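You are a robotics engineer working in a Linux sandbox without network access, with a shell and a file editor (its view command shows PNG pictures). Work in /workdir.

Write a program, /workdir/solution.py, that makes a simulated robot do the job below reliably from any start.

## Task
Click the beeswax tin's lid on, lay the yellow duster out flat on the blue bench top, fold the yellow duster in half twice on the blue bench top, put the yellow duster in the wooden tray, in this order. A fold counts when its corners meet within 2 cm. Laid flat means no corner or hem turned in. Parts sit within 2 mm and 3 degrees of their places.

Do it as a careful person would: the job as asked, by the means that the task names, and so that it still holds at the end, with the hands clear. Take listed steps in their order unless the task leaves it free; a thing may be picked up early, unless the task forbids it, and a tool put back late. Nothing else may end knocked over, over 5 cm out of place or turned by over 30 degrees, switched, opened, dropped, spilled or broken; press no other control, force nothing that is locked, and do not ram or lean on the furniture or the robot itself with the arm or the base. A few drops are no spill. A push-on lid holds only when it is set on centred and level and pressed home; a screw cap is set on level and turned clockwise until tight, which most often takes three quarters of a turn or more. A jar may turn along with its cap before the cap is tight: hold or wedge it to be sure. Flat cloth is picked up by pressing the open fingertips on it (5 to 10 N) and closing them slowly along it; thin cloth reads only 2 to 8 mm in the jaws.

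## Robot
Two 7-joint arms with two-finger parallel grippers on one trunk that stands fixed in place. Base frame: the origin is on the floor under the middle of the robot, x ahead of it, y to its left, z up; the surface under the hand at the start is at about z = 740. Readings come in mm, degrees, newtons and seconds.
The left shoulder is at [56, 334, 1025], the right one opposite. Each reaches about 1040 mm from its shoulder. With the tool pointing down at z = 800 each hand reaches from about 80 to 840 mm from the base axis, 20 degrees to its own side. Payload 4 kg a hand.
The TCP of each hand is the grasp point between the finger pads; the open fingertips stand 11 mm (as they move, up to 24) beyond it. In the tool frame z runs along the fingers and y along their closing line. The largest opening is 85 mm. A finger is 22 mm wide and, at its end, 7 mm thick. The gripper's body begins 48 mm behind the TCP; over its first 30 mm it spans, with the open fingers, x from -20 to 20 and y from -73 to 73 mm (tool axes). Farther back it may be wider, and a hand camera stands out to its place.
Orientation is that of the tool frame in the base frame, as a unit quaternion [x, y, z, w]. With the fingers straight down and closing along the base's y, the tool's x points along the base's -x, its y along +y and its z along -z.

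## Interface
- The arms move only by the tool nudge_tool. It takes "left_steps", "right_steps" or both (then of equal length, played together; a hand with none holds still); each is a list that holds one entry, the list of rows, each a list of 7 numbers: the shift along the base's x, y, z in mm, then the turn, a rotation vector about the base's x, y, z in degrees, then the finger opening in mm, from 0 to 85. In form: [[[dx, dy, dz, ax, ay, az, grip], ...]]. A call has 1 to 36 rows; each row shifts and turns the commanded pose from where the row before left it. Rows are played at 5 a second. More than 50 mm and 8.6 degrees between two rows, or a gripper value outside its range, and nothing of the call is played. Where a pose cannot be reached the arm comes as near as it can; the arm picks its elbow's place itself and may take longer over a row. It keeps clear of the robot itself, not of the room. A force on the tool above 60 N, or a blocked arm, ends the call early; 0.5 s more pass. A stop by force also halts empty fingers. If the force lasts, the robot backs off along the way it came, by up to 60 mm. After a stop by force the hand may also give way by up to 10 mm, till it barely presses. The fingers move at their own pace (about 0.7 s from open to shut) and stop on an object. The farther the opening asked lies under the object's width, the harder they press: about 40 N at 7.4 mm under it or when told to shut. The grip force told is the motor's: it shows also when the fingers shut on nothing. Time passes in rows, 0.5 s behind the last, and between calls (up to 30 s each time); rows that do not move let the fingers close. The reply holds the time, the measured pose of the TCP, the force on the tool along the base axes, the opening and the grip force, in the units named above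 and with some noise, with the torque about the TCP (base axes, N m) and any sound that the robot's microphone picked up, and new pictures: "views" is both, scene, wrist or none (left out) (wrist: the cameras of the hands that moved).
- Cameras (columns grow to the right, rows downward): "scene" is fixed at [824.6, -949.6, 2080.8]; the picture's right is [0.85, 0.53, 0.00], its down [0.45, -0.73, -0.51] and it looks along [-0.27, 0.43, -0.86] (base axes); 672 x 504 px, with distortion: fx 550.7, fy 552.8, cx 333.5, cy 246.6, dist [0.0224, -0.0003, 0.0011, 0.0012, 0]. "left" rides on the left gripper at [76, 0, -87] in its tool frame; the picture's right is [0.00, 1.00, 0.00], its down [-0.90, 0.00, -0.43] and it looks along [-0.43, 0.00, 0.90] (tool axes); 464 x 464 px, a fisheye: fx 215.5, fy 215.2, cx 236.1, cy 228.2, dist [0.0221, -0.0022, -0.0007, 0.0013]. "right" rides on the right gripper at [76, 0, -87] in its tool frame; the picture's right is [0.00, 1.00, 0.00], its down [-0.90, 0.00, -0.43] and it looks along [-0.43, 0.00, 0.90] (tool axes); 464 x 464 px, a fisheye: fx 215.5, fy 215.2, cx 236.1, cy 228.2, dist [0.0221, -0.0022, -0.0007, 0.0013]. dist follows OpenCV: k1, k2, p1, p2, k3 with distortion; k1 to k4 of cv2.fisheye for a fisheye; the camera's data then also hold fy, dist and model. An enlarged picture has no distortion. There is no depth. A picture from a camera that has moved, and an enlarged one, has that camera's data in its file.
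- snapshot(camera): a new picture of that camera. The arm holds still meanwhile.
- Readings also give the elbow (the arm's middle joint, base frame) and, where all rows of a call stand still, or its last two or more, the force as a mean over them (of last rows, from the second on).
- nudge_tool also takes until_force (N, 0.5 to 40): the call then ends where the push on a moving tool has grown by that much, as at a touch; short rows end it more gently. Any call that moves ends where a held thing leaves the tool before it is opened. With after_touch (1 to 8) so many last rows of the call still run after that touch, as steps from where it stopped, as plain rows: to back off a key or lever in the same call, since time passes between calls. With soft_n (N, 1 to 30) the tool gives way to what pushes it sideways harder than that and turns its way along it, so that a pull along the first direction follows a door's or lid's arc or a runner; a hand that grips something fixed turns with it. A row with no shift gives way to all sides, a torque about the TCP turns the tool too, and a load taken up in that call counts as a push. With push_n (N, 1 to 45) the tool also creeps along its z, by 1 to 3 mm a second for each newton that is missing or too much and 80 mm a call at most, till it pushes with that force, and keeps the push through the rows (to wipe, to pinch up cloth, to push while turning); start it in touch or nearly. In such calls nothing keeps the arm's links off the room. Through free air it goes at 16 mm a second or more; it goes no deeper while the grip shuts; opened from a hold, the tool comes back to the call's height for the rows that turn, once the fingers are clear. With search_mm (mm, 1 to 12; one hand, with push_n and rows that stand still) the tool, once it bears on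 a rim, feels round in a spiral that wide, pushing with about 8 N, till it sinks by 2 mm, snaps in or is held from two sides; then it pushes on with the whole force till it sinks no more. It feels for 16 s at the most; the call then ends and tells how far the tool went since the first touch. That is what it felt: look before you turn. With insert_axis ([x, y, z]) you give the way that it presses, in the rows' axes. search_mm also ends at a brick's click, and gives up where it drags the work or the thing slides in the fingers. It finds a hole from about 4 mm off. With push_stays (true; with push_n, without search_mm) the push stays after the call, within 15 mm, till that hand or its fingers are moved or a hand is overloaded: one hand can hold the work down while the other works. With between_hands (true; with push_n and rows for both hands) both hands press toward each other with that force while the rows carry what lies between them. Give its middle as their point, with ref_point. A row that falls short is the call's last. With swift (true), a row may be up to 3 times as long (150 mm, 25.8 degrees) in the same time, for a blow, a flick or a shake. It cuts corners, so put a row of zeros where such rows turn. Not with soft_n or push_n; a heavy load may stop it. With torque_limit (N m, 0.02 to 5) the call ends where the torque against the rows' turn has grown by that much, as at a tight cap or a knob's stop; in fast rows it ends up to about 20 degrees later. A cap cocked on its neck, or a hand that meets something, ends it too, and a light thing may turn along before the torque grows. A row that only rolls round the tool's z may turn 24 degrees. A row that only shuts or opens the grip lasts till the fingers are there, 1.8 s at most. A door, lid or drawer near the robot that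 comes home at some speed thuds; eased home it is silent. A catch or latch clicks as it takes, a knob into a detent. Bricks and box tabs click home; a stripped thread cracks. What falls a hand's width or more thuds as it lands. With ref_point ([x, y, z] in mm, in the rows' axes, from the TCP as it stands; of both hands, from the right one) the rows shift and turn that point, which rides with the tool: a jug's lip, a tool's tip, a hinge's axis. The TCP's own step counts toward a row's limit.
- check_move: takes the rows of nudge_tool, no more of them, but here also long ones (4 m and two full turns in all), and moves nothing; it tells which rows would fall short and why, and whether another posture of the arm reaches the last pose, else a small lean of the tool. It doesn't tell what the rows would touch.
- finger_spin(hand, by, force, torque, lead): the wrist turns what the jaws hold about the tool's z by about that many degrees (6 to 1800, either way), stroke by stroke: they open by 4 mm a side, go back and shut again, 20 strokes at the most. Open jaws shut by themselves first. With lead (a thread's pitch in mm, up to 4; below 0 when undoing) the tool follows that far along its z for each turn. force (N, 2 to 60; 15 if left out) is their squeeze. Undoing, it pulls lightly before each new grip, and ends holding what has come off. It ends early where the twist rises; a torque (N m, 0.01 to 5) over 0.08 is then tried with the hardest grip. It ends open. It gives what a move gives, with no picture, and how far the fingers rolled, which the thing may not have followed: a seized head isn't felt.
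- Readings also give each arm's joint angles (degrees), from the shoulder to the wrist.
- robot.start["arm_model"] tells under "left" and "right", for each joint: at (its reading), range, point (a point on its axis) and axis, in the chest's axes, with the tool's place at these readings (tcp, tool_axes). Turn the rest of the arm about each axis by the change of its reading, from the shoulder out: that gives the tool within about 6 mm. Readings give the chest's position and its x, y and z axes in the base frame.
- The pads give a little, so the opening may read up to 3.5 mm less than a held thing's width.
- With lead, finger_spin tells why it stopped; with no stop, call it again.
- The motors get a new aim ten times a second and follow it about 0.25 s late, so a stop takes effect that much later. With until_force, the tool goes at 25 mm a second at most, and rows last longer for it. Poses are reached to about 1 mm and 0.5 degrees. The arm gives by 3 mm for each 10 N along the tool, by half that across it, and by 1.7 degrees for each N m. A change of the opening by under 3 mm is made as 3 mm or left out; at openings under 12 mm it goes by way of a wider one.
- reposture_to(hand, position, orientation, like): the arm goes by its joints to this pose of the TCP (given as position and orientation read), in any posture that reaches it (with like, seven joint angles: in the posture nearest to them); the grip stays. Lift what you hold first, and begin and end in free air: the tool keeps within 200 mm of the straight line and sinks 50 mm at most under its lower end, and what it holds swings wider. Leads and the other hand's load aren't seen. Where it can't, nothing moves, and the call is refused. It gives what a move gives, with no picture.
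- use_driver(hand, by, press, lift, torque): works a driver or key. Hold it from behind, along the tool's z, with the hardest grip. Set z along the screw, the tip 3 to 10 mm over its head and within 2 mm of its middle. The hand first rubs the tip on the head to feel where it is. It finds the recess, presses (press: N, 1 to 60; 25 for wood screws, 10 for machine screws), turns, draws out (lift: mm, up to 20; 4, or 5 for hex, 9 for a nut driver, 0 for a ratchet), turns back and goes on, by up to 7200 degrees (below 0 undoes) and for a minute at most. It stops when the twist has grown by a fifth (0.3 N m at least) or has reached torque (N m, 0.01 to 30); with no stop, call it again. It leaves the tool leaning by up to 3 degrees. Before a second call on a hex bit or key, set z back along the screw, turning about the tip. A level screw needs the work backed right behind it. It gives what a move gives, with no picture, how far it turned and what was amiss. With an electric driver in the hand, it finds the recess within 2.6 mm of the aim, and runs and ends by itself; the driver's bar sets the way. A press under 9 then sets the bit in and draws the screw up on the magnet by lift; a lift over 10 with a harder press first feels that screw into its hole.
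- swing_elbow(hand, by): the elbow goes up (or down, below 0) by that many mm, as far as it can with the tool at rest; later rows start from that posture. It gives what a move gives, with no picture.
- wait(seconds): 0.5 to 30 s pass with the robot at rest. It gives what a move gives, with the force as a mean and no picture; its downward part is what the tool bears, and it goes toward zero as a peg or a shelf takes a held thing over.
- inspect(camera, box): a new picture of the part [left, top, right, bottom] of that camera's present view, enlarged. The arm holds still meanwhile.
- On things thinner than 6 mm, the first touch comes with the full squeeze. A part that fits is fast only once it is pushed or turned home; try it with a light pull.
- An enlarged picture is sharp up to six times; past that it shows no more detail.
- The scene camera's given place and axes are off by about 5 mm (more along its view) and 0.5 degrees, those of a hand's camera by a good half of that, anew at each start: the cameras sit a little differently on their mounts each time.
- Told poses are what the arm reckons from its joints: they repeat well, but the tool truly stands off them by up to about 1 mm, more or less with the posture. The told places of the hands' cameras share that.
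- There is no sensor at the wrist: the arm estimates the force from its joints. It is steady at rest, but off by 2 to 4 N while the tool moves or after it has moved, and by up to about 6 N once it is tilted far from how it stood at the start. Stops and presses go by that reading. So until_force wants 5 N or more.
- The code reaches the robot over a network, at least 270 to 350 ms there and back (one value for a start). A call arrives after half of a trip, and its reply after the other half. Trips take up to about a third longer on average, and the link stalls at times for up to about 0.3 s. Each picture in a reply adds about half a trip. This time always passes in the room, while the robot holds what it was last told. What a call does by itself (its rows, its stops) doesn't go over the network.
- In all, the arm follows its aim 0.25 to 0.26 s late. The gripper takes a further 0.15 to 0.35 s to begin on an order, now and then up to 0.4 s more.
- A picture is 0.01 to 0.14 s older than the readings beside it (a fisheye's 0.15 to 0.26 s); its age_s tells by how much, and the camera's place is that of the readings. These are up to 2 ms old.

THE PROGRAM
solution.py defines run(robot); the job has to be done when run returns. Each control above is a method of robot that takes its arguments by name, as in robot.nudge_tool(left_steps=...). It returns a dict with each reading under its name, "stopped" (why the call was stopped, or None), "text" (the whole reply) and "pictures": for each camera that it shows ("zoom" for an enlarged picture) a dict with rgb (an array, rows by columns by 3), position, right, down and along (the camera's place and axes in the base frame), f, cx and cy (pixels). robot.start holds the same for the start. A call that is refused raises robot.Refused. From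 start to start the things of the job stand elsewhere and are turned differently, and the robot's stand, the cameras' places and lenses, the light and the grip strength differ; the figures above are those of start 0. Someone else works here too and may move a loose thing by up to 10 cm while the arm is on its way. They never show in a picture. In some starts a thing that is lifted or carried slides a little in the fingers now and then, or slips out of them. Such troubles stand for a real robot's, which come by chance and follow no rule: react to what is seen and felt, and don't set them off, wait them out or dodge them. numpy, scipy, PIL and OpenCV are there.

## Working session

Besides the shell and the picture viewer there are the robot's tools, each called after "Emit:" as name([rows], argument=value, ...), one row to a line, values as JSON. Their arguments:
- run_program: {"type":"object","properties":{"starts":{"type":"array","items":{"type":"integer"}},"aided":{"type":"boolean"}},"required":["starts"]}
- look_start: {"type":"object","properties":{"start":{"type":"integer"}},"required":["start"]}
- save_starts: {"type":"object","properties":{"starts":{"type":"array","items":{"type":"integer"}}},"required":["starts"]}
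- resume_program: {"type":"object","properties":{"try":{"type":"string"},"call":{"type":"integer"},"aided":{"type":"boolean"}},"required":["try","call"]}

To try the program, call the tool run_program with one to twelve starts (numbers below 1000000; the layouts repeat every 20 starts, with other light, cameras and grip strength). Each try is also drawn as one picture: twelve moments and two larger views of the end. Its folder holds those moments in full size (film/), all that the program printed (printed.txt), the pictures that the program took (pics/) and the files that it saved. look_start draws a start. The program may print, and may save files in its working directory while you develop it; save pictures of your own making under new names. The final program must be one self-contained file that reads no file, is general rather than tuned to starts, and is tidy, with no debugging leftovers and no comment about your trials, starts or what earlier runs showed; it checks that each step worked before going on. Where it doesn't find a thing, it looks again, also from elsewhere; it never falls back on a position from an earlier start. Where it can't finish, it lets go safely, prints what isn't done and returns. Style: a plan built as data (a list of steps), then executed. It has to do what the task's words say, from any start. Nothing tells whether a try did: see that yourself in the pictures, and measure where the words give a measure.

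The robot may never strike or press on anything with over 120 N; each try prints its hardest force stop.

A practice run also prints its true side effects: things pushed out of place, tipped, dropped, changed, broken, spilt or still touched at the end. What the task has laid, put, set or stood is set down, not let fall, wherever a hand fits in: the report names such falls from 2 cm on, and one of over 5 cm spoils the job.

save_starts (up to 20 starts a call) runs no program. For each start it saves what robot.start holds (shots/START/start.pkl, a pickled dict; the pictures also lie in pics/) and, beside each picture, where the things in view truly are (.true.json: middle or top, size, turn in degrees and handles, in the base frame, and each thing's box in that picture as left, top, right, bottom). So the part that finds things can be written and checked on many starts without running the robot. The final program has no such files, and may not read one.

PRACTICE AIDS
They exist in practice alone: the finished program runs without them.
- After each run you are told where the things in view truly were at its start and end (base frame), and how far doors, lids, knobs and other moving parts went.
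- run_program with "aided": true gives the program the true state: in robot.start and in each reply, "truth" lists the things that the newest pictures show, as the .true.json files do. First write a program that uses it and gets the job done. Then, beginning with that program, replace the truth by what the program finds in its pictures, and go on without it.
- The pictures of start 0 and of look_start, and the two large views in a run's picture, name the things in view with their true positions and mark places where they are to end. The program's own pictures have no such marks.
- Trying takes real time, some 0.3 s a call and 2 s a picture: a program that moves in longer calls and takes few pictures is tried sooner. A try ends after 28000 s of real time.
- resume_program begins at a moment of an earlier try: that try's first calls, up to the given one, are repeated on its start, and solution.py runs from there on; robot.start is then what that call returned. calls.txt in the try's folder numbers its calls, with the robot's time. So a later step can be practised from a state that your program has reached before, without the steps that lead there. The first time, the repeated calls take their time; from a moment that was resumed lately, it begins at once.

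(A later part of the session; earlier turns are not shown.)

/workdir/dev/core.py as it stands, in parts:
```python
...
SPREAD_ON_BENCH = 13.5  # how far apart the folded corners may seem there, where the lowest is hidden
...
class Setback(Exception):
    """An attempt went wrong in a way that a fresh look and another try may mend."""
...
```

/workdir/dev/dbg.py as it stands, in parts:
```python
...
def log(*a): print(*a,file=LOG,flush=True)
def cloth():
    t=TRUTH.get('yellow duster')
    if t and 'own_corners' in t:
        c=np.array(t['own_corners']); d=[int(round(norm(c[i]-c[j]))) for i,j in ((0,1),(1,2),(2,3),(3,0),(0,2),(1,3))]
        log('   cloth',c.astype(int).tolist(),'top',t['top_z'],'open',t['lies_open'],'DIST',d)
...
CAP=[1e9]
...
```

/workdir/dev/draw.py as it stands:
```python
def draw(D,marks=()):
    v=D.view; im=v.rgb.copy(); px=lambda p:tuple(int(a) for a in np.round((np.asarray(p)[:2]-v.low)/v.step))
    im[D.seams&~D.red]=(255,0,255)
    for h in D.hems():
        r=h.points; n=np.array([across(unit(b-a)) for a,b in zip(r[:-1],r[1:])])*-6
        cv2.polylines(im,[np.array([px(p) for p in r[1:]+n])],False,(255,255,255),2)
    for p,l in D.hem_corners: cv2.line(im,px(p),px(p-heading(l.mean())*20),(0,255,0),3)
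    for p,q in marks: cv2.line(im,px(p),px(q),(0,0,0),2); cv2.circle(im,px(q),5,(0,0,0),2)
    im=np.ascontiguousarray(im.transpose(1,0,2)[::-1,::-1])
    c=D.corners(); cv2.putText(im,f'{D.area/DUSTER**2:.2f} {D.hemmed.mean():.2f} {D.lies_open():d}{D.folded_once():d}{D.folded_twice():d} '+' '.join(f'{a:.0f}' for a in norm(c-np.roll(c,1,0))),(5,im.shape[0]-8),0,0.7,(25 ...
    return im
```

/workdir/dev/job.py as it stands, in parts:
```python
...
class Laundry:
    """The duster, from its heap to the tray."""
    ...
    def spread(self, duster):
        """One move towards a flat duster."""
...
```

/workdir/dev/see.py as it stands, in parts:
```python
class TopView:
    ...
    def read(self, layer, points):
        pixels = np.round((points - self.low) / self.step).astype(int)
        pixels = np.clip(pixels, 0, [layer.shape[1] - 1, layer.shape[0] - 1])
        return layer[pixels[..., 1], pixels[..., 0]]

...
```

```bash
cd /workdir/dev; cat see.py
```

```text
class TopView:
    """Pictures redrawn, each over the one before, as a map of a level plane with columns along x and rows along y."""

    def __init__(self, pictures, low, high, step=1.0, height=0.0):
        self.low, self.step = np.asarray(low, float), step
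        self.eye = np.asarray(pictures[0]["position"])
        self.points = np.dstack(np.meshgrid(*(np.arange(a, b, step) for a, b in zip(low, high))))
        plane = np.dstack([self.points, np.full(self.points.shape[:2], BENCH + height)])
        self.rgb = np.zeros(plane.shape, np.uint8)
        self.seen = np.zeros(plane.shape[:2], bool)
        for picture in pictures:
            pixels = project(picture, plane).astype(np.float32)
            seen = np.all((pixels > 1) & (pixels < np.subtract(picture["rgb"].shape[1::-1], 2)), axis=-1)
            if picture.get("model") == "fisheye":
                from_middle = pixels - [picture["cx"], picture["cy"]]
                seen &= (norm(from_middle) < 215) & (from_middle[..., 1] < 24)
            rgb = cv2.remap(cv2.GaussianBlur(picture["rgb"], (0, 0), 0.5), pixels, None, cv2.INTER_LINEAR)
            shared = seen & self.seen
            gain = self.rgb[shared].sum(axis=0) / (rgb[shared].sum(axis=0) + 1.0) if shared.any() else 1.0
            self.rgb[seen] = np.clip(rgb[seen] * gain, 0, 255)
            self.seen |= seen
        hue, saturation, value = cv2.split(cv2.cvtColor(self.rgb, cv2.COLOR_RGB2HSV))
        self.blue = (hue > 82) & (hue < 118) & (saturation > 48) & (value > 25)
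        self.yellow = (hue > 13) & (hue < 38) & (saturation > np.maximum(318 - 8.0 * hue, 76)) & (value > 40)
        red, green, blue = cv2.split(self.rgb.astype(np.float32))
        self.warmth = (red - blue) / (red + blue + 10) * (green > blue - 3)

    def place(self, pixels):
        return self.low + self.step * np.asarray(pixels, float)

    def read(self, layer, points):
        pixels = np.round((points - self.low) / self.step).astype(int)
        pixels = np.clip(pixels, 0, [layer.shape[1] - 1, layer.shape[0] - 1])
        return layer[pixels[..., 1], pixels[..., 0]]

    def depth(self, mask):
        """How far each place lies inside a mask."""
        return np.minimum(cv2.distanceTransform(mask.astype(np.uint8), cv2.DIST_L2, 5), 1e4) * self.step

    def grown(self, mask, by):
        return self.depth(~mask) <= by if by > 0 else self.depth(mask) > -by

    def behind_tin(self, place):
        """The part of the bench that the shut tin hides."""
        top = place + (place - self.eye[:2]) * SHUT_TIN / (self.eye[2] - BENCH - SHUT_TIN)
        return (norm(self.points - place) < 31) | (norm(self.points - top) < 36)

    def cloth(self, bench):
        """The duster's mask (the largest yellow patch on the bench, with its hem) and how much of the hem's red shows."""
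        possible = bench.inside(self.points) > -25
        if bench.tin is not None:
            possible &= ~self.behind_tin(bench.tin)
        solid = self.grown(self.grown(self.yellow & possible, -3), 3)
        body = largest(self.grown(solid, 7)) & solid
        around = self.grown(body, 22) & ~self.grown(body, 9) & self.seen
        if not body.any() or not around.any():
            return body, body
        if self.blue[around].mean() > 0.25:
            around &= self.blue
        yellow, ground = np.median(self.rgb[body], axis=0), np.median(self.rgb[around], axis=0)
        shares = self.rgb @ np.linalg.pinv([yellow, ground, yellow * HEM_TINT])
        shares /= np.maximum(shares.sum(axis=-1, keepdims=True), 0.2)
        coloured = (shares[..., 1] < 0.5) & (shares[..., 0] + shares[..., 2] > 0.3)
        mask = filled(largest(self.grown(body, 11) & coloured & possible))
        return mask, mask * shares[..., 2]


def white_balance(picture):
    """The gains that give the bench top, the bluest large thing ahead of the hand, its own colour."""
    view = TopView([picture], (450, -500), (800, 500), 6.0)
    colours = view.rgb[view.seen & (view.rgb.max(axis=-1) > 50)] + 1.0
    blueness = colours[:, 2] / colours[:, 0]
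    gains = BENCH_TINT / np.median(colours[blueness >= 0.88 * np.percentile(blueness, 90)], axis=0)
    return gains / gains[:2].min()


def largest(mask):
    count, labels, stats, _ = cv2.connectedComponentsWithStats(mask.astype(np.uint8))
    return labels == 1 + np.argmax(stats[1:, cv2.CC_STAT_AREA]) if count > 1 else mask


def contours(mask):
    found, _ = cv2.findContours(mask.astype(np.uint8), cv2.RETR_EXTERNAL, cv2.CHAIN_APPROX_NONE)
    return [contour[:, 0] for contour in found]


def filled(mask):
    return cv2.fillPoly(np.zeros(mask.shape, np.uint8), contours(mask), 1) > 0 if mask.any() else mask


Disc = namedtuple("Disc", "place lettered")


def find_discs(picture, bench, around, height, reach=320.0):
    """The round, warm-coloured tops in view, the nearest first: the tin's plain wax and the lid's lettered label."""
    view = TopView([picture], around - reach, around + reach, 1.5, height)
    warm = filled((view.warmth > 0.1) & (bench.inside(view.points) > -25))
    depth = view.depth(warm)
    peaks, count = ndimage.label((depth == ndimage.maximum_filter(depth, 27)) & (depth > 18) & (depth < 34))
    value = view.rgb.max(axis=-1)
    print_shade = cv2.morphologyEx(value, cv2.MORPH_BLACKHAT, np.ones((9, 9), np.uint8)) / (value + 1.0)
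    circle = heading(np.arange(0, 360, 10)).T
    discs = []
    for label in range(1, count + 1):
        place = view.points[peaks == label].mean(axis=0)
        ring = place + circle * (depth[peaks == label].max() + 11)
        if view.read(view.seen & ~warm, ring).mean() > 0.72 and all(norm(place - disc.place) > 30 for disc in discs):
            discs.append(Disc(place, bool(np.percentile(print_shade[norm(view.points - place) < 16], 90) > 0.13)))
    return sorted(discs, key=lambda disc: norm(disc.place - around))


def disc_middle(picture, near, height):
    """The exact middle of a warm-coloured top, from a circle fitted to its edge."""
    view = TopView([picture], near - 42, near + 42, 0.25, height)
    level = np.median(view.warmth[norm(view.points - near) < 15])
    top = filled(largest(view.grown(view.grown(view.warmth > max(level / 2, 0.05), -2), 2)))
    if top.sum() * view.step ** 2 < 1000:
        raise Setback("the tin or its lid is not where it was seen")
    edge = view.place(contours(top)[0]) - near
    fits = np.ones(len(edge), bool)
    for _ in range(6):
        solution = np.linalg.lstsq(np.c_[2 * edge[fits], np.ones(fits.sum())], norm(edge[fits]) ** 2, rcond=None)[0]
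        miss = abs(norm(edge - solution[:2]) - np.sqrt(solution[2] + solution[:2] @ solution[:2]))
        fits = miss <= max(np.percentile(miss, 70), 0.3)
    return near + solution[:2]


class Tray(namedtuple("Tray", "centre yaw match")):
    def axes(self):
        return np.array([heading(self.yaw), heading(self.yaw + 90)])

    def beyond(self, points):
        """How far points lie outside the tray's outer edge."""
        return (abs((points - self.centre) @ self.axes().T) - TRAY / 2).max(axis=-1)

    def wall(self, way):
        """The wall that lies nearest to a direction: the way square to it, and how far it is from the middle."""
        index = np.argmax(abs(self.axes() @ way))
        return self.axes()[index] * np.sign(self.axes()[index] @ way), TRAY[index] / 2 - TRAY_WALL


def find_tray(picture, around):
    """The rectangle that best has wood just inside its edge and blue bench just outside."""
    view = TopView([picture], around - 300, around + 300, 3.0, TRAY_RIM)
    contrast = (view.seen & (view.warmth > 0.03)).astype(np.float32) - (view.seen & view.blue)
    offsets = np.dstack(np.meshgrid(*[np.arange(-62, 63) * view.step] * 2))
    trays = []
    for yaw in range(-44, 46, 2):
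        beyond = Tray(0.0, yaw, 0.0).beyond(offsets)
        rim = -np.clip(beyond / view.step, -1, 1) * (abs(beyond) < 12)
        match = cv2.filter2D(contrast, -1, rim / abs(rim).sum(), borderType=cv2.BORDER_CONSTANT)
        peak = np.maximum(match - match.max() + 0.06, 0) * (norm(view.points - view.points[match == match.max()][0]) < 12)
        trays.append(Tray(view.place(ndimage.center_of_mass(peak)[::-1]), yaw, match.max()))
    return max(trays, key=lambda tray: tray.match)


Edge = namedtuple("Edge", "middle inward length hemmed")
OpenSide = namedtuple("OpenSide", "point inward short excess")
Hem = namedtuple("Hem", "points cornered")  # the points run with the cloth on their left; is each end a corner?


class Duster:
    """The duster as one view from above shows it. Its outline runs anticlockwise."""

    SPACING = 4.0

    def __init__(self, view, bench):
        self.view = view
        self.mask, tint = view.cloth(bench)
        self.red = tint > 0.3
        self.area = self.mask.sum() * view.step ** 2
        if self.area < 8000:
            raise Setback("the duster is not in view")
        self.centre = view.points[self.mask].mean(axis=0)
        self.depth = view.depth(self.mask)
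        contour = ndimage.gaussian_filter1d(view.place(contours(self.mask)[0][::-1]), 1.5, axis=0, mode="wrap")
        travel = np.r_[0, np.cumsum(norm(np.diff(contour, axis=0)))]
        self.outline = contour[np.searchsorted(travel, np.arange(0, travel[-1], self.SPACING))]
        self.hemmed = ndimage.median_filter(view.read(view.grown(self.red, 4.5), self.outline), 5, mode="wrap")
        self.inner_hem = self.red & view.grown(self.mask, -11)
        self.redness = cv2.GaussianBlur(np.clip(4 * tint - 0.5, 0, 1), (0, 0), 1.5 / view.step)

    def angles(self, reach):
        """The inner angle at each point of the outline, and the direction that halves it."""
        ahead, behind = (np.roll(self.outline, shift, axis=0) - self.outline for shift in (-reach, reach))
        ahead, behind = (np.degrees(np.arctan2(way[:, 1], way[:, 0])) for way in (ahead, behind))
        inner = (behind - ahead) % 360
        return inner, ahead + inner / 2

    def rays(self, points, azimuths, length):
        """How red it is at steps along rays from points."""
        steps = heading(azimuths).T[:, None] * np.linspace(3, length, 8)[:, None]
        return self.view.read(self.redness, points[..., None, None, :] + steps)

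    def hem_corners(self):
        """Where two hems meet square: the place and the hems' azimuths, with the cloth between them anticlockwise."""
        points = self.view.points[self.redness > 0.4]
        reds = np.sort(self.rays(points, np.arange(0, 360, 10), 26), axis=-1)
        arms = reds[..., :3].mean(axis=-1) - 0.8 * np.roll(reds[..., 1:7].mean(axis=-1), 18, axis=1)
        scores = np.stack([np.minimum(arms, np.roll(arms, -gap, axis=1)) for gap in range(7, 12)], axis=-1)
        found = []
        while scores.size and scores.max() > 0.3:
            index, first, gap = np.unravel_index(scores.argmax(), scores.shape)
            point, legs = points[index], np.array([first, first + 7 + gap]) * 10.0
            scores[norm(points - point) < 20] = 0
            outer, inner = sorted(self.view.read(self.depth, point + heading(legs).T * 24))
            doubles_back = self.view.read(self.depth, point) < 8 and outer < 7 and inner > 14
            if self.view.read(self.mask, point + heading(legs.mean()) * 20) and not doubles_back:
                found.append((point, legs))
        return found

    def trace(self, point, way):
        """Follow a hem for as long as it runs on without a bend."""
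        points, ways = [point], [way]
        turns = np.arange(-21, 22, 7)
        while len(points) < 90:
            scores = self.rays(points[-1], ways[-1] + turns, 12).mean(axis=-1) - 0.002 * abs(turns)
            way = ways[-1] + turns[np.argmax(scores)]
            if scores.max() < 0.25 or abs(way - np.median(ways[-16:])) > 36 or abs(way - np.median(ways[:10])) > 55:
                break
            points.append(points[-1] + self.SPACING * heading(way))
            ways.append(way)
        return points

    def hems(self):
        """The lengths of hem of which it is plain on which side their cloth lies."""
        runs = []
        for point, (first, second) in self.hem_corners:
            runs += [self.trace(point, first), self.trace(point, second)[::-1]]
        angles, inward = self.angles(5)
        for index in np.flatnonzero(self.hemmed & (abs(angles - 180) < 15))[::3]:
            point = self.outline[index] + heading(inward[index]) * 2
            if all(norm(run - point).min() > 8 for run in runs):
                runs.append(self.trace(point, inward[index] + 90)[:0:-1] + self.trace(point, inward[index] - 90))
        hems = []
        for run in sorted(map(np.array, runs), key=len, reverse=True):
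            if len(run) > 20 and all(norm(hem.points - run[len(run) // 2]).min() > 6 for hem in hems):
                near = [[point for point, _ in self.hem_corners if norm(point - end) < 14] for end in run[[0, -1]]]
                run[[0, -1]] = [points[0] if points else end for points, end in zip(near, run[[0, -1]])]
                hems.append(Hem(run, [bool(points) for points in near]))
        return hems

    def seams(self):
        """Where one layer ends on another, as a line of hem or of shadow shows."""
        green = cv2.GaussianBlur(self.view.rgb[..., 1].astype(np.float32), (0, 0), 1.0)
        dark = cv2.morphologyEx(green, cv2.MORPH_BLACKHAT, np.ones((13, 13), np.uint8))
        return (self.red | (dark > 0.16 * (green + dark + 1))) & self.view.grown(self.mask, -7)

    def doubt(self, bite):
        """How much speaks against a bite taking just one layer: seams between the fingers, or a fold close by."""
        patch = bite.span(3, 24)[:, None] + np.outer(np.linspace(-11, 11, 7), across(bite.way))
        crossed = self.view.read(self.seams, patch[3:]).any(axis=0).mean()
        folds = self.outline[~self.hemmed]
        from_fold = norm(bite.span()[:, None] - folds).min(initial=99.0)
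        return 90 * crossed + 300 * (1 - self.view.read(self.mask, patch[4:]).mean()) + 1.6 * max(45 - from_fold, 0)

    def tips(self):
        """Places that may be corners: each with its way inward and the chance that it is one."""
        angles, halfway = self.angles(9)
        tips = [(point, heading(legs.mean()), 1.0 if self.view.read(self.depth, point) < 12 else 0.55)
                for point, legs in self.hem_corners]
        for index in np.flatnonzero((angles == ndimage.minimum_filter1d(angles, 13, mode="wrap")) & (angles < 150)):
            hems = sum(self.hemmed.take(index + side * np.arange(2, 11), mode="wrap").mean() > 0.7 for side in (1, -1))
            chance = np.interp(angles[index], *[([0, 150], [0, 0]), ([65, 85], [0.6, 0.2]), ([110, 150], [0.85, 0.2])][hems])
            if all(norm(point - self.outline[index]) > 16 for point, _ in self.hem_corners):
                tips.append((self.outline[index], heading(halfway[index]), chance))
        return tips

    def corners(self):
        """The four corners of the rectangle that the outline comes nearest to, anticlockwise."""
        box = cv2.boxPoints(cv2.minAreaRect(self.outline.astype(np.float32)))
        box = box[np.argsort([azimuth(corner - self.centre) for corner in box])]
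        return np.array([self.outline[np.argmax(self.outline @ unit(unit(corner - box[i - 1]) + unit(corner - box[i - 3])))]
                         for i, corner in enumerate(box)])

    def edges(self):
        """The sides between those corners, each as the line that its middle part follows."""
        corners = self.corners()
        edges = []
        for first, second in zip(corners, np.roll(corners, -1, axis=0)):
            middle, along, length = (first + second) / 2, unit(second - first), norm(second - first)
            ahead, inward = (self.outline - middle) @ along, (self.outline - middle) @ across(along)
            on_edge = (abs(inward) < 25) & (abs(ahead) < 0.4 * length)
            slope, offset = np.polyfit(ahead[on_edge], inward[on_edge], 1) if on_edge.sum() > 5 else (0.0, 0.0)
            edges.append(Edge(middle + across(along) * offset, unit(across(along) - along * slope), length,
                              self.hemmed[on_edge].sum() / max(on_edge.sum(), 1)))
        return edges

    def full_corners(self):
        """Where those lines meet, which is where the corners would be if they lay out flat."""
        edges = self.edges()
        return np.array([np.linalg.lstsq([a.inward, b.inward], [a.inward @ a.middle, b.inward @ b.middle], rcond=None)[0]
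                         for a, b in zip(edges, edges[1:] + edges[:1])])

    def worst_corner(self):
        """By how much the cloth falls short of such a place at most, and that place."""
        return max(((norm(self.outline - corner).min(), corner) for corner in self.full_corners()), key=lambda entry: entry[0])

    def chord(self, point, way):
        """Where a line through a point enters the duster and where it leaves."""
        line = point + np.outer(np.arange(-380.0, 380.0), way)
        return line[np.flatnonzero(self.view.read(self.mask, line))[[0, -1]]]

    def flaps(self, least=10.0):
        """Hem that lies turned in on top: for each piece, its innermost point and the edge next to that."""
        depth = self.depth * self.red
        labels, count = ndimage.label(depth > least)
        found = []
        for label in range(1, count + 1):
            if (labels == label).sum() * self.view.step ** 2 > 15:
                tip = self.view.points[ndimage.maximum_position(depth, labels, label)]
                found.append((tip, self.outline[np.argmin(norm(self.outline - tip))]))
        return sorted(found, key=lambda flap: -norm(flap[0] - flap[1]))

    def is_rectangle(self, length, width, short_by, long_by):
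        corners = self.corners()
        sides = np.sort(norm(corners - np.roll(corners, 1, axis=0))) - [width, width, length, length]
        diagonals = norm(corners[:2] - corners[2:]) - np.hypot(length, width)
        return (-short_by < sides.min() and sides.max() < long_by and diagonals.min() > -1.3 * short_by
                and self.area > (length - short_by / 2) * (width - short_by / 2))

    def open_sides(self):
        """The two sides of a twice folded duster where its hems lie, each measured near the corner that they share:
        by how much the top layer falls short of the longest, and by how much that exceeds half the duster."""
        edges = self.edges()
        index = max(range(4), key=lambda i: edges[i - 1].hemmed + edges[i].hemmed)
        corner, steps = self.full_corners()[index - 1], np.arange(-20.0, 230.0)
        sides = []
        for inward, along in itertools.permutations([edges[index - 1].inward, edges[index].inward]):
            lines = corner + np.arange(22, 57, 2)[:, None, None] * along + steps[:, None] * inward
            cloth, hems = self.view.read(self.mask, lines), self.view.read(self.red, lines) & (steps < 60)
            near = np.percentile(steps[cloth.argmax(axis=1)], 20)
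            far, hem = (np.median(steps[::-1][layer[:, ::-1].argmax(axis=1)]) for layer in (cloth, hems))
            sides.append(OpenSide(corner + along * 39 + inward * near, inward, hem - near - 3, far - near - DUSTER / 2))
        return sides

    def corner_spread(self):
        """How far apart its four corners lie. A layer that is too long has a partner, perhaps hidden, that is too short."""
        return norm([max(side.short, 1.5 * (side.excess - 3), 0) for side in self.open_sides()])

    def overhangs(self, bench):
        """Whether it lies open with one hem hanging over the bench's front edge."""
        ys = self.outline[self.outline[:, 0] < bench.front + 10, 1]
        return self.area > 0.55 * DUSTER ** 2 and len(ys) > 0 and np.ptp(ys) > 220

    def is_packet(self):
        return 0.85 * np.prod(cv2.minAreaRect(self.outline.astype(np.float32))[1]) < self.area < 0.6 * DUSTER ** 2

    def lies_open(self):
        return self.is_rectangle(DUSTER, DUSTER, 10, 25) and self.hemmed.mean() > 0.96 and not self.flaps(11)

    def folded_once(self):
        return self.is_rectangle(DUSTER, DUSTER / 2, 25, 22) and not self.flaps(16)

    def folded_twice(self):
        return self.is_rectangle(DUSTER / 2, DUSTER / 2, 30, 28)


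class Bench:
    """A map of where the bench top is bare, kept up from the pictures of the hand cameras."""

    LOW, HIGH, STEP = (150.0, -800.0), (1110.0, 800.0), 4.0

    def __init__(self, pictures):
        views = [TopView([picture], self.LOW, self.HIGH, self.STEP) for picture in pictures]
        top = np.any([view.blue & view.seen for view in views], axis=0)
        top = largest(top) & views[0].grown(views[0].grown(top, -6), 6)
        if top.sum() * self.STEP ** 2 < 100000:
            raise Setback("the bench top is not in view")
        x, y = views[0].points[..., 0], views[0].points[..., 1]
        self.front = float(np.percentile(x[0, top.argmax(axis=1)][top.sum(axis=1) > 20], 45))
        self.ends = np.percentile(y[top & (x < self.front + 300)], [0.2, 99.8])
        self.tin = None
        self.bare = abs(y - self.ends.mean()) < 290
        for picture in pictures:
            self.update(picture)

    def spot(self, back, aside):
        """The place that lies so far back from the middle of the front edge, and so far to the left."""
        return np.array([self.front + back, self.ends.mean() + aside])

    def inside(self, points):
        """How far points lie inside the bench top's edges."""
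        x, y = points[..., 0], points[..., 1]
        return np.min([x - self.front, self.front + BENCH_DEPTH - x, y - self.ends[0], self.ends[1] - y], axis=0)

    def update(self, picture):
        if self.tin is not None:
            discs = find_discs(picture, self, self.tin, SHUT_TIN, 170.0)
            self.tin = next((disc.place for disc in discs if disc.lettered), self.tin)
        view = self.view = TopView([picture], self.LOW, self.HIGH, self.STEP)
        cloth = view.cloth(self)[0]
        fresh = view.seen & ~view.grown(cloth, 8) if cloth.sum() * self.STEP ** 2 > 8000 else view.seen
        self.bare[fresh] = view.grown(view.grown(view.blue, 8), -8)[fresh]
        self.bare |= view.seen & ~fresh & ~view.grown(view.grown(~self.bare, -45), 70)
        free = self.bare | (self.inside(view.points) < 12)
        if self.tin is not None:
            free &= norm(view.points - self.tin) > 32
        self.distances = view.depth(free)

    def room(self, points):
        """How far points lie from the other things on the bench."""
        return self.view.read(self.distances, points)

    def clearance(self, points):
        """How far points lie from those things and from the edges."""
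        return np.minimum(self.room(points), self.inside(points))
```

```bash
cd /workdir/dev; cat plan.py; cat dbg.py
```

```text
# ---------------------------------------------------------------- planning the duster's moves

class Bite(namedtuple("Bite", "point way opening lead slant", defaults=[50.0, 0.5, 0.0])):
    """A pinch whose jaws shut along `way` and meet at `point`. With a lead of 0 both fingers sweep alike;
    with 0.5 the hand goes along, so that the inner finger rests and only the outer one sweeps.
    Fingers that slant in towards the other hand press with their corners, which takes a lower layer along."""

    def middle(self):
        return self.point - self.way * self.opening * self.lead

    def span(self, beyond=0.0, count=6):
        return self.middle() + np.outer(np.linspace(-1, 1, count), self.way * (self.opening / 2 + beyond))


class Carry:
    """One or two bites and the way that they go. On the way they turn by `turn`. Two hands end side by side,
    with the jaws shutting along x: `width` apart, or else just as they began."""

    def __init__(self, bites, turn, width=None):
        self.bites, self.turn, self.width = bites, turn, width
        self.origin = np.mean([bite.point for bite in bites.values()], axis=0)
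        self.offsets = {hand: bite.point - self.origin for hand, bite in bites.items()}
        self.turns = {hand: turn + ((90 - azimuth(bite.way) - turn) % 180 - 90) * (len(bites) > 1)
                      for hand, bite in bites.items()}
        self.poses = side_by_side({hand: self.first_poses(hand) for hand in bites})
        self.route = []     # the hands' poses, one dict after the other
        self.hung = None    # the place and height to which they first rise
        self.goal = None    # where the duster's middle will be
        self.ahead = None   # the direction of the last drag

    def first_poses(self, hand):
        bite = self.bites[hand]
        poses = level_poses(hand, above(bite.middle(), 4 - 0.0014 * bite.opening ** 2),
                            yaw_for(hand, bite.middle(), bite.way, self.turns[hand]))
        return [pose for pose in poses if not bite.slant or -pose.lean @ unit(self.offsets[hand]) > bite.slant - 1]

    def poses_at(self, middle, height, share=1.0, lean=(0.0, 0.0)):
        """The hands' poses round a point, with a share of the turn made."""
        poses = {}
        for hand, offset in self.offsets.items():
            slant = self.bites[hand].slant
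            reach, way = norm(offset) + CREEP * slant, heading(azimuth(offset) + self.turn * share)
            if self.width:
                reach += (self.width / 2 - reach) * share
                slant = splay(reach)
            tip = above(middle + way * reach, height + 0.19 * slant)
            yaw = np.clip(self.poses[hand].yaw + self.turns[hand] * share, outward(hand, tip) - 140, outward(hand, tip) + 140)
            poses[hand] = free_pose(hand, tip, yaw, lean - slant * way)
        return poses

    def go(self, *point, **options):
        self.route.append(self.poses_at(*point, **options))

    def rise(self, start, heights):
        """Lift the cloth off the bench, and only then take it aside and turn it."""
        for height, share in zip(heights, (0.0, 0.1, 0.55, 1.0)):
            self.go(self.origin + (start - self.origin) * share, height, share)
        self.hung = start, heights[-1]

    def comb(self, bench, y, hanging):
        """Dip the hanging cloth behind the bench's front edge and pull it up over it,
        which strokes its lower corners out straight."""
        for back, height in ((-32, hanging + 40), (-32, max(hanging - 100, 55)), (22, max(hanging - 110, 48))):
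            self.go(np.array([bench.front + back, y]), height, lean=(-18.0, 0.0))

    def land(self, end, ahead, trailing, floor=0.0):
        """End the drag with the wrists ahead of the fingertips, so that the pinched ridge will tip over forward."""
        self.ahead, self.goal = ahead, end - ahead * trailing
        self.go(end - ahead * 20, floor + 32, lean=ahead * -18.0)
        self.go(end, floor + LANDING, lean=ahead * -22.0)
        return self


def lay_places(bench, travel, length, width, lead, farthest=740.0):
    """End points for a drag along `travel`, each with the cost of the strip of bench that it covers."""
    ends = np.mgrid[270:800:10, -420:421:10].reshape(2, -1).T.astype(float)
    back, side = (a.ravel() for a in np.meshgrid(np.linspace(-lead, length - lead, 13), np.linspace(-0.5, 0.5, 9)))
    way = heading(travel)
    spots = ends[:, None] - np.outer(back, way) + np.outer(side * width, across(way))
    x, y = spots[..., 0], abs(spots[..., 1] + 20)
    room = bench.room(spots)
    cramped = np.maximum(45 - room, 0) ** 2 + 4000 * (room < 6) + 2 * np.maximum(28 - bench.inside(spots), 0) ** 2
    remote = 0.01 * np.maximum(y - 170, 0) ** 2 + 0.1 * np.maximum(np.maximum(x - farthest, 350 - x), 0) ** 2
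    return ends, (cramped + remote).mean(axis=1) + 0.25 * cramped.max(axis=1)


def lane(bench):
    """The y of the clearest strip for the open duster, from the bench's front edge back."""
    ys = np.arange(-260.0, 161.0, 5.0)
    strip = np.mgrid[10:431:20, -DUSTER / 2:DUSTER / 2 + 1:15].reshape(2, -1).T + [bench.front, 0]
    cramped = np.maximum(60 - bench.room(strip + np.outer(ys, [0, 1])[:, None]), 0) ** 2
    return ys[np.argmin(cramped.mean(axis=1) + cramped.max(axis=1) + 0.01 * (ys + 40) ** 2)]


# -------- spreading

def hem_pairs(duster, bench):
    """Pairs of bites on one hem, each with how promising it is and the length of hem between them."""
    for hem in duster.hems():
        along = np.r_[0, np.cumsum(norm(np.diff(hem.points, axis=0)))]
        choices = []
        for index in range(4, len(along) - 4):
            way = across(unit(hem.points[index + 4] - hem.points[index - 4]))
            bite = Bite(hem.points[index] + way * 57, way)
            if min(along[index], along[-1] - along[index]) > 19 and bench.clearance(bite.span(4)).min() > 15:
                at_corner = np.dot(hem.cornered, [along[index] < 40, along[-1] - along[index] < 40])
                choices.append((along[index], 70 * at_corner - duster.doubt(bite), bite))
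        pairs = [(b[0] - a[0] + a[1] + b[1], a, b) for a, b in itertools.combinations(choices, 2)
                 if min(b[0] - a[0], norm(a[2].point - b[2].point)) > NARROWEST and a[2].way @ b[2].way > 0.4]
        if pairs:
            promise, first, second = max(pairs, key=lambda pair: pair[0])
            yield promise, (first[2], second[2]), min(second[0] - first[0] - 3, WIDEST)


def tip_bites(duster, bench, used, opening):
    """For each place that may be a corner, the bites that would take it, each with its worth and the best first."""
    for point, inward, chance in duster.tips():
        size = opening if duster.view.read(duster.depth, point) < 12 else SHALLOW
        worth = 100 * chance - 70 * sum(norm(point - place) < 70 for place in used)
        bites = []
        for swing in (0, 40, -40, 80, -80):
            way = heading(azimuth(inward) + swing)
            bite = Bite(point + inward * (27 + abs(swing) / 8) + way * size / 2, way, size)
            if bench.clearance(bite.span(4)).min() > 15:
                bites.append((worth - 0.3 * duster.doubt(bite) - 0.4 * abs(swing), bite))
        if bites:
            yield sorted(bites, key=lambda entry: -entry[0])


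def tip_pairs(duster, tips):
    """Pairs of bites at two such places. Those with the duster's middle between them tend to be opposite corners."""
    for (first, a), (second, b) in itertools.combinations([bites[0] for bites in tips], 2):
        width = norm(a.point - b.point)
        if NARROWEST < width < WIDEST + 40:
            opposite = max(80 - norm((a.point + b.point) / 2 - duster.centre), 0) * (width / 260) ** 2
            yield 50 + first + second + 0.25 * min(width, 220) - opposite, (a, b), width


def hang_carries(bench, y, bites, width, nearly_open):
    """Ways for both hands to hang the duster up between them."""
    start = np.array([min(bench.front + 465, 880) if nearly_open and width > WHOLE_HEM else bench.front + 100, y])
    height = 350 + max(WIDEST - width, 0) * 0.35
    for left, right in sorted((bites, bites[::-1]), key=lambda pair: pair[1].point[1] - pair[0].point[1]):
        carry = Carry({"left": left, "right": right}, wrap(90 - azimuth(left.point - right.point)), width)
        if abs(carry.turn) < 110 and carry.poses:
            carry.rise(start, (60, 230, height, height))
            yield carry


def lay_back(carry, bench, y):
    """Draw the hanging duster in over the front edge, which leaves its lower hem in full view."""
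    end = np.array([min(bench.front + 420, 760), y])
    carry.comb(bench, y, 290)
    carry.go(end - [60, 0], 65)
    carry.land(end, heading(0), 110)


def lay_forward(carry, bench, y):
    """Draw the hanging duster down towards the robot until the held hem is past the front edge,
    where it can hang out its creases."""
    end = np.array([bench.front - 15, y])
    for back, height, lean in ((min(480, 880 - end[0]), 335, 0), (285, 260, 0), (60, 60, -18), (0, LANDING, -18)):
        carry.go(end + [back, 0], height, lean=(lean, 0.0))
    carry.ahead, carry.goal = heading(180), end + [130, 0]


def draw_in(duster, bench):
    """Both hands press on the far corners and slide the overhanging duster back onto the bench."""
    inner = duster.view.points[duster.depth > 30]
    shift = np.array([bench.front + DUSTER + 30 - np.percentile(duster.outline[:, 0], 90), 0.0])
    carry = Carry({hand: Bite(inner[np.argmax(inner @ [1, side])] + shift + [0, 2 * side], heading(90), 30.0, 0.0)
                   for hand, side in SIDE.items()}, 0.0)
    if carry.poses:
        carry.route, carry.goal = [carry.poses], np.array([bench.front + 30 + DUSTER / 2, duster.centre[1]])
        carry.poses = {hand: pose.shifted(-np.r_[shift + [0, 2 * SIDE[hand]], 0]) for hand, pose in carry.poses.items()}
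        yield carry


def single_carries(bench, bite, flip):
    """Ways for one hand to hang the duster up by one point and draw it out long on the bench."""
    for hand in sorted(HANDS, key=lambda hand: -SIDE[hand] * bite.point[1]):
        options = []
        for travel in range(0, 360, 15):
            ends, costs = lay_places(bench, travel, 470, 220, 75)
            starts = ends - heading(travel) * 480
            far = norm(starts - SHOULDER[hand][:2])
            fits = ((far > 340) & (far < 850) & (norm(ends - SHOULDER[hand][:2]) < 740) & (SIDE[hand] * starts[:, 1] > -220)
                    & (starts[:, 0] > max(bench.front, 300)) & (starts[:, 0] < bench.front + BENCH_DEPTH - 20))
            turn = wrap(travel + 180 * (not flip) - azimuth(bite.way))
            costs = costs + 120 * heading(travel)[0] ** 2 + 2 * max(abs(turn) - 110, 0) + 1e4 * ~fits
            options.append((costs.min(), heading(travel), turn, ends[np.argmin(costs)]))
        _, way, turn, end = min(options, key=lambda option: option[0])
        carry = Carry({hand: bite}, turn)
        if carry.poses:
            carry.rise(end - way * 480, (80, 300, 450, 480))
            carry.go(end - way * 50, 60)
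            yield carry.land(end, way, 170)


# -------- folding

def fold_carries(duster, bench, ends, opening, grips, goal):
    """Ways to lay two opposite edges on each other: both hands pinch the line midway between them near its ends,
    hang both halves from it and draw them down one on the other. `grips` holds the inset and the slant
    for an end that is a fold and for one that is a hem."""
    way = unit(ends[0].inward - ends[1].inward)
    bites = []
    for end, inward in zip(duster.chord((ends[0].middle + ends[1].middle) / 2, across(way)), (across(way), -across(way))):
        inset, slant = grips[int(duster.hemmed[norm(duster.outline - end) < 40].mean() > 0.5)]
        bites.append(Bite(end + inward * inset, way, opening, 0.0, slant))
    hanging = DUSTER / 2 + 9 - opening / 2
    for left, right in sorted((bites, bites[::-1]), key=lambda pair: (pair[1].point - pair[0].point) @ [-0.3, 1.0]):
        carry = Carry({"left": left, "right": right}, wrap(90 - azimuth(left.point - right.point)))
        if abs(carry.turn) < 125 and carry.poses:
            carry.rise(np.array([bench.front + 80, goal[1]]), (100, hanging + 40, hanging + 45, hanging + 45))
            carry.comb(bench, goal[1], hanging)
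            yield carry.land(goal + [hanging - 92, 0], heading(0), hanging - 92)


def first_folds(duster, bench):
    edges, goal = duster.edges(), np.array([max(bench.front + 145, 440), lane(bench)])
    for ends in sorted((edges[0::2], edges[1::2]), key=lambda ends: -abs(ends[0].inward[0])):
        yield from fold_carries(duster, bench, ends, 50.0, [(24, 0), (24, 0)], goal)


def second_folds(duster, bench):
    edges, goal = duster.edges(), np.array([bench.front + 140, min(lane(bench) + 40, 30)])
    ends = min(edges[0::2], edges[1::2], key=lambda ends: ends[0].length + ends[1].length)
    yield from fold_carries(duster, bench, ends, 78.0, [(23, 0), (40, 30)], goal)


def tray_carries(duster, tray):
    """The right hand ploughs up a folded side, with all four layers in it, and tows the duster in over the tray's rim."""
    way = heading(tray.yaw - 90)
    folds = sorted(duster.edges(), key=lambda edge: edge.hemmed)[:2]
    fold = min(folds, key=lambda edge: edge.inward[0])
    first, last = duster.chord(fold.middle, fold.inward)
    bite = Bite(first + fold.inward * 74, fold.inward, 80.0)
    carry = Carry({"right": bite}, wrap(azimuth(way) - azimuth(-fold.inward)))
    if carry.poses:
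        gate = tray.centre - way * (TRAY[1] / 2 + 50)
        for part, height, share in ((0.0, 30, 0.0), (0.35, 34, 0.5), (0.7, 52, 0.85), (1.0, 85, 1.0)):
            carry.go(bite.point + (gate - bite.point) * part, height, share)
        carry.go(tray.centre - way * 80, 85)
        beyond = norm(last - first) / 2 - 54
        yield carry.land(tray.centre + way * beyond, way, beyond, TRAY_FLOOR + 4)


def wall_strokes(duster, tray):
    """The right hand presses on the top layer where it falls short and slides the duster to the tray's wall.
    That holds the longer layers back, while the top one goes on."""
    side, beside = sorted(duster.open_sides(), key=lambda side: -side.short)
    way, distance = tray.wall(-side.inward)
    start = side.point + side.inward * 25
    room = distance - 23 - (start - tray.centre) @ way
    touch = start + way * room
    carry = Carry({"right": Bite(start if room > 0 else touch, beside.inward, 30.0, 0.0)}, wrap(azimuth(way) - azimuth(-side.inward)))
    if carry.poses:
        aside = np.clip((beside.excess - 4 - beside.short) / 2, -6, 6)
        for point in (touch, touch + way * 9 + beside.inward * aside):
            carry.go(point, carry.poses["right"].tip[2] - BENCH)
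        carry.goal = duster.centre + touch - start
        yield carry




# ======== development only
import os, pickle, time, inspect as _insp, traceback
np.set_printoptions(precision=1, suppress=True, linewidth=200)
LOG=open('log.txt','w'); TRUTH={}; COUNT=[0,0]; LAST={}
def log(*a): print(*a,file=LOG,flush=True)
def cloth():
    t=TRUTH.get('yellow duster')
    if t and 'own_corners' in t:
        c=np.array(t['own_corners']); d=[int(round(norm(c[i]-c[j]))) for i,j in ((0,1),(1,2),(2,3),(3,0),(0,2),(1,3))]
        log('   cloth',c.astype(int).tolist(),'top',t['top_z'],'open',t['lies_open'],'DIST',d)
_call=Arms.call
def _logged(self,control,**kw):
    for t in self.state.get('truth') or []: TRUTH.setdefault(t['name'],t)
    who=next((f.function for f in _insp.stack(0)[1:] if f.function not in ('call','play','move','stay','can_move','lower','lift','<lambda>','<listcomp>','<dictcomp>')),'')
    COUNT[1]+=1
    rep=_call(self,control,**kw); L=self.state
    for t in rep.get('truth') or []: TRUTH[t['name']]=t
    if control=='check_move': log('   check:',' | '.join(l[:200] for l in rep['text'].split('\n') if not l.startswith(('left_','right_','chest','time'))))
    elif control in ('snapshot','inspect'): LAST[control]=next(iter(rep['pictures'].values()))
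    else:
        log(f"[{who}] t={L['time']} #{COUNT[1]} real={time.time()%10000:.0f}",*[f"{h[0]}:{L[h+'_position']} F{L[h+'_force']} T{L[h+'_ft_torque']} g{L[h+'_finger_gap']}/{L[h+'_grip_force']}" for h in HANDS],*[np.round(L[h+'_joint angles']).astype(int) for h in HANDS])
        for l in rep.get('text','').split('\n'):
            if not l.startswith(('left_','right_','chest','time')) and l.strip() and 'allow a turn' not in l: log('     >',l[:260])
    return rep
Arms.call=_logged
def frame(im,size=560):
    k=min(1,size/max(im.shape[:2])); im=cv2.resize(im,None,fx=k,fy=k); o=np.zeros((size,size,3),np.uint8); o[:im.shape[0],:im.shape[1]]=im; return o
def hook(cls,name,after=None,before=None):
    f=getattr(cls,name)
    def g(self,*a,**k):
        if before:
            try: before(self,*a,**k)
            except Exception: log(traceback.format_exc())
        r=f(self,*a,**k)
        if after:
            try: after(self,r,*a,**k)
            except Exception: log(traceback.format_exc())
        return r
    setattr(cls,name,g)
_tv=TopView.__init__
def _tvi(self,pictures,*a,**k): _tv(self,pictures,*a,**k); self._src=(pictures,a,k)
TopView.__init__=_tvi
def _look(self,D):
    if D is LAST.get('D'): return
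    LAST['D']=D; c=D.corners(); COUNT[0]+=1; LAST['n']=f'x{COUNT[0]:03d}_look'
    log('   SEEN %s #%d area %.2f hemmed %.2f flaps %s flat %d once %d twice %d'%(LAST['n'],COUNT[1],D.area/DUSTER**2,D.hemmed.mean(),[int(norm(a-b)) for a,b in D.flaps()],D.lies_open(),D.folded_once(),D.folded_twice()),norm(c-np.roll(c,1,0)),c.ravel()); cloth()
    if D.area>0.8*DUSTER**2: log('   WORST',D.worst_corner(),'slid in' if self.slid_in else None)
    if D.area<0.33*DUSTER**2: log('   SPREAD',[(int(s.short),int(s.excess)) for s in D.open_sides()],'%.0f'%min(D.corner_spread(),999))
    b=self.station.bench
    pickle.dump((D.view._src,dict(front=b.front,ends=b.ends,tin=b.tin,bare=b.bare,distances=b.distances),dict(TRUTH)),open(LAST['n']+'.pkl','wb'))
    cv2.imwrite(LAST['n']+'.png',frame(draw(D))[...,::-1])
hook(Laundry,'look',_look)
def _carry(self,c,_):
    log('   CARRY',LAST.get('kind'),'turn %.0f width %.0f'%(c.turn,c.width or 0),*[f'{h} bite {b.point} az {azimuth(b.way):.0f} yaw {c.poses[h].yaw:.0f} lean {c.poses[h].lean} -> {c.route[-1][h].tip} yaw {c.route[-1][h].yaw:.0f};' for h,b in c.bites.items()])
    cv2.imwrite(LAST['n']+'.png',frame(draw(LAST['D'],[(b.span()[0],b.span()[-1]) for b in c.bites.values()]))[...,::-1])
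    LAST['carry']=c
hook(Laundry,'first_possible',_carry)
SPY=[False,0]
def spy(L,tag):
    if not SPY[0]: return
    st=L.station; c=LAST['carry']; m=np.mean([st.pose(h).tip for h in c.bites],axis=0); m[2]=(m[2]+BENCH)/2
    u=project(st.robot.start['pictures']['scene'] if 'scene' in st.robot.start['pictures'] else SCENE[0],m); w=75 if max(norm(o) for o in c.offsets.values())>100 else 55
    box=[int(v) for v in np.clip([u[0]-w,u[1]-w*.75,u[0]+w,u[1]+w*.75],0,[671,503,671,503])]
    im=st.call('inspect',camera='scene',box=box)['pictures']['zoom']['rgb']; SPY[1]+=1
    cv2.imwrite(f"{LAST['n'][:4]}_s{SPY[1]:02d}_{tag}.jpg",im[...,::-1]); log('   SPY',tag); cloth()
SCENE=[]
def wrist(L):
    if LAST.get('kind')=='fold_again':
        st=L.station; pickle.dump(({h:st.snapshot(h) for h in HANDS},{h:tuple(st.pose(h)) for h in HANDS},dict(TRUTH)),open(LAST['n'][:4]+'_wrist.pk','wb'))
hook(Laundry,'pinch',lambda s,r,*a,**k: spy(s,'pinch'))
hook(Laundry,'follow',lambda s,r,*a: spy(s,'landed'))
for name in ('fold_once','fold_again','put_away','spread','slide_in','square'):
    hook(Laundry,name,None,lambda s,*a,name=name: (SPY.__setitem__(0,name in SPIED),LAST.__setitem__('kind',name)))
SPIED=['square']
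hook(Laundry,'slide',lambda s,r,*a: spy(s,'slid'))
hook(Laundry,'stretch',lambda s,r,c: log('   STRETCH taut',r,'width %.0f'%c.width))
hook(Laundry,'set_down',None,lambda s,c,*a: log('   LAY','forward' if c.ahead[0]<-.99 and len(c.bites)==2 else 'other'))
hook(Station,'reposture',lambda s,r,h,p: log('   REPOSTURE',h))
hook(Laundry,'has_moved',lambda s,r,*a: log('   MOVED?',r))
hook(Laundry,'find_tray',lambda s,r: log('   TRAY',r,TRUTH.get('duster tray')))
hook(Laundry,'is_put_away',lambda s,r,D: log('   IN TRAY',r))
def tt(n): return (TRUTH.get(n) or {}).get('centre'),(TRUTH.get(n) or {}).get('tilt')
hook(Tin,'look',lambda s,r: log('   TINLOOK',r,'true',tt('beeswax tin'),tt('beeswax lid')))
hook(Tin,'sight',lambda s,r,p,h,l: log('   SIGHT lettered',l,r[0],'true',tt('beeswax lid' if l else 'beeswax tin')))
hook(Tin,'seat',lambda s,r,p: log('   SEAT',r))
hook(Tin,'press_home',lambda s,r,p: log('   TOP',r))
hook(Station,'calibrate',lambda s,r,h,*a: log('   CALIB',h,s.camera_error.get(h)))
hook(Station,'survey',lambda s,r,_: log('   BENCH',s.bench.front,s.bench.ends,s.gains,TRUTH.get('blue bench top')))
hook(Station,'make_safe',None,lambda s: log('   SETBACK',traceback.format_exc().strip().split('\n')[-1]))
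class Cap(Exception): pass
CAP=[1e9]
_run=run
def _capped(self):
    if self.station.state['time']>CAP[0]: raise Cap()
def caphook(name):
    f=getattr(Laundry,name)
    def g(self,*a,**k): _capped(self); return f(self,*a,**k)
    setattr(Laundry,name,g)
caphook('spread')
hook(Laundry,'put_away',lambda s,r,D: spy(s,'end'))
def run(robot):
    try: _run(robot)
    except Cap: print('CAP')
    except Exception: print(traceback.format_exc()); log(traceback.format_exc())
```

```bash
cd /workdir/dev; cat > loop.py <<'EOF'
CAP[0]=800
SHORT=10.0; SPREAD_ON_BENCH=18.0
_is_squared=Laundry.is_squared
def _again(self,D):
    r=_is_squared(self,D)
    if r:
        log('   FINISHED at',self.station.state['time']); cloth()
        if self.station.state['time']<CAP[0]-200:
            self.spread(D); raise Setback('once more')
    return r
Laundry.is_squared=_again
EOF
./mk.sh core.py see.py plan.py job.py draw.py dbg.py loop.py; cd ..; python3 -c "import ast;ast.parse(open('solution.py').read())"; python3 -m pyflakes solution.py 2>/dev/null | head
```

```text
(no output)
```

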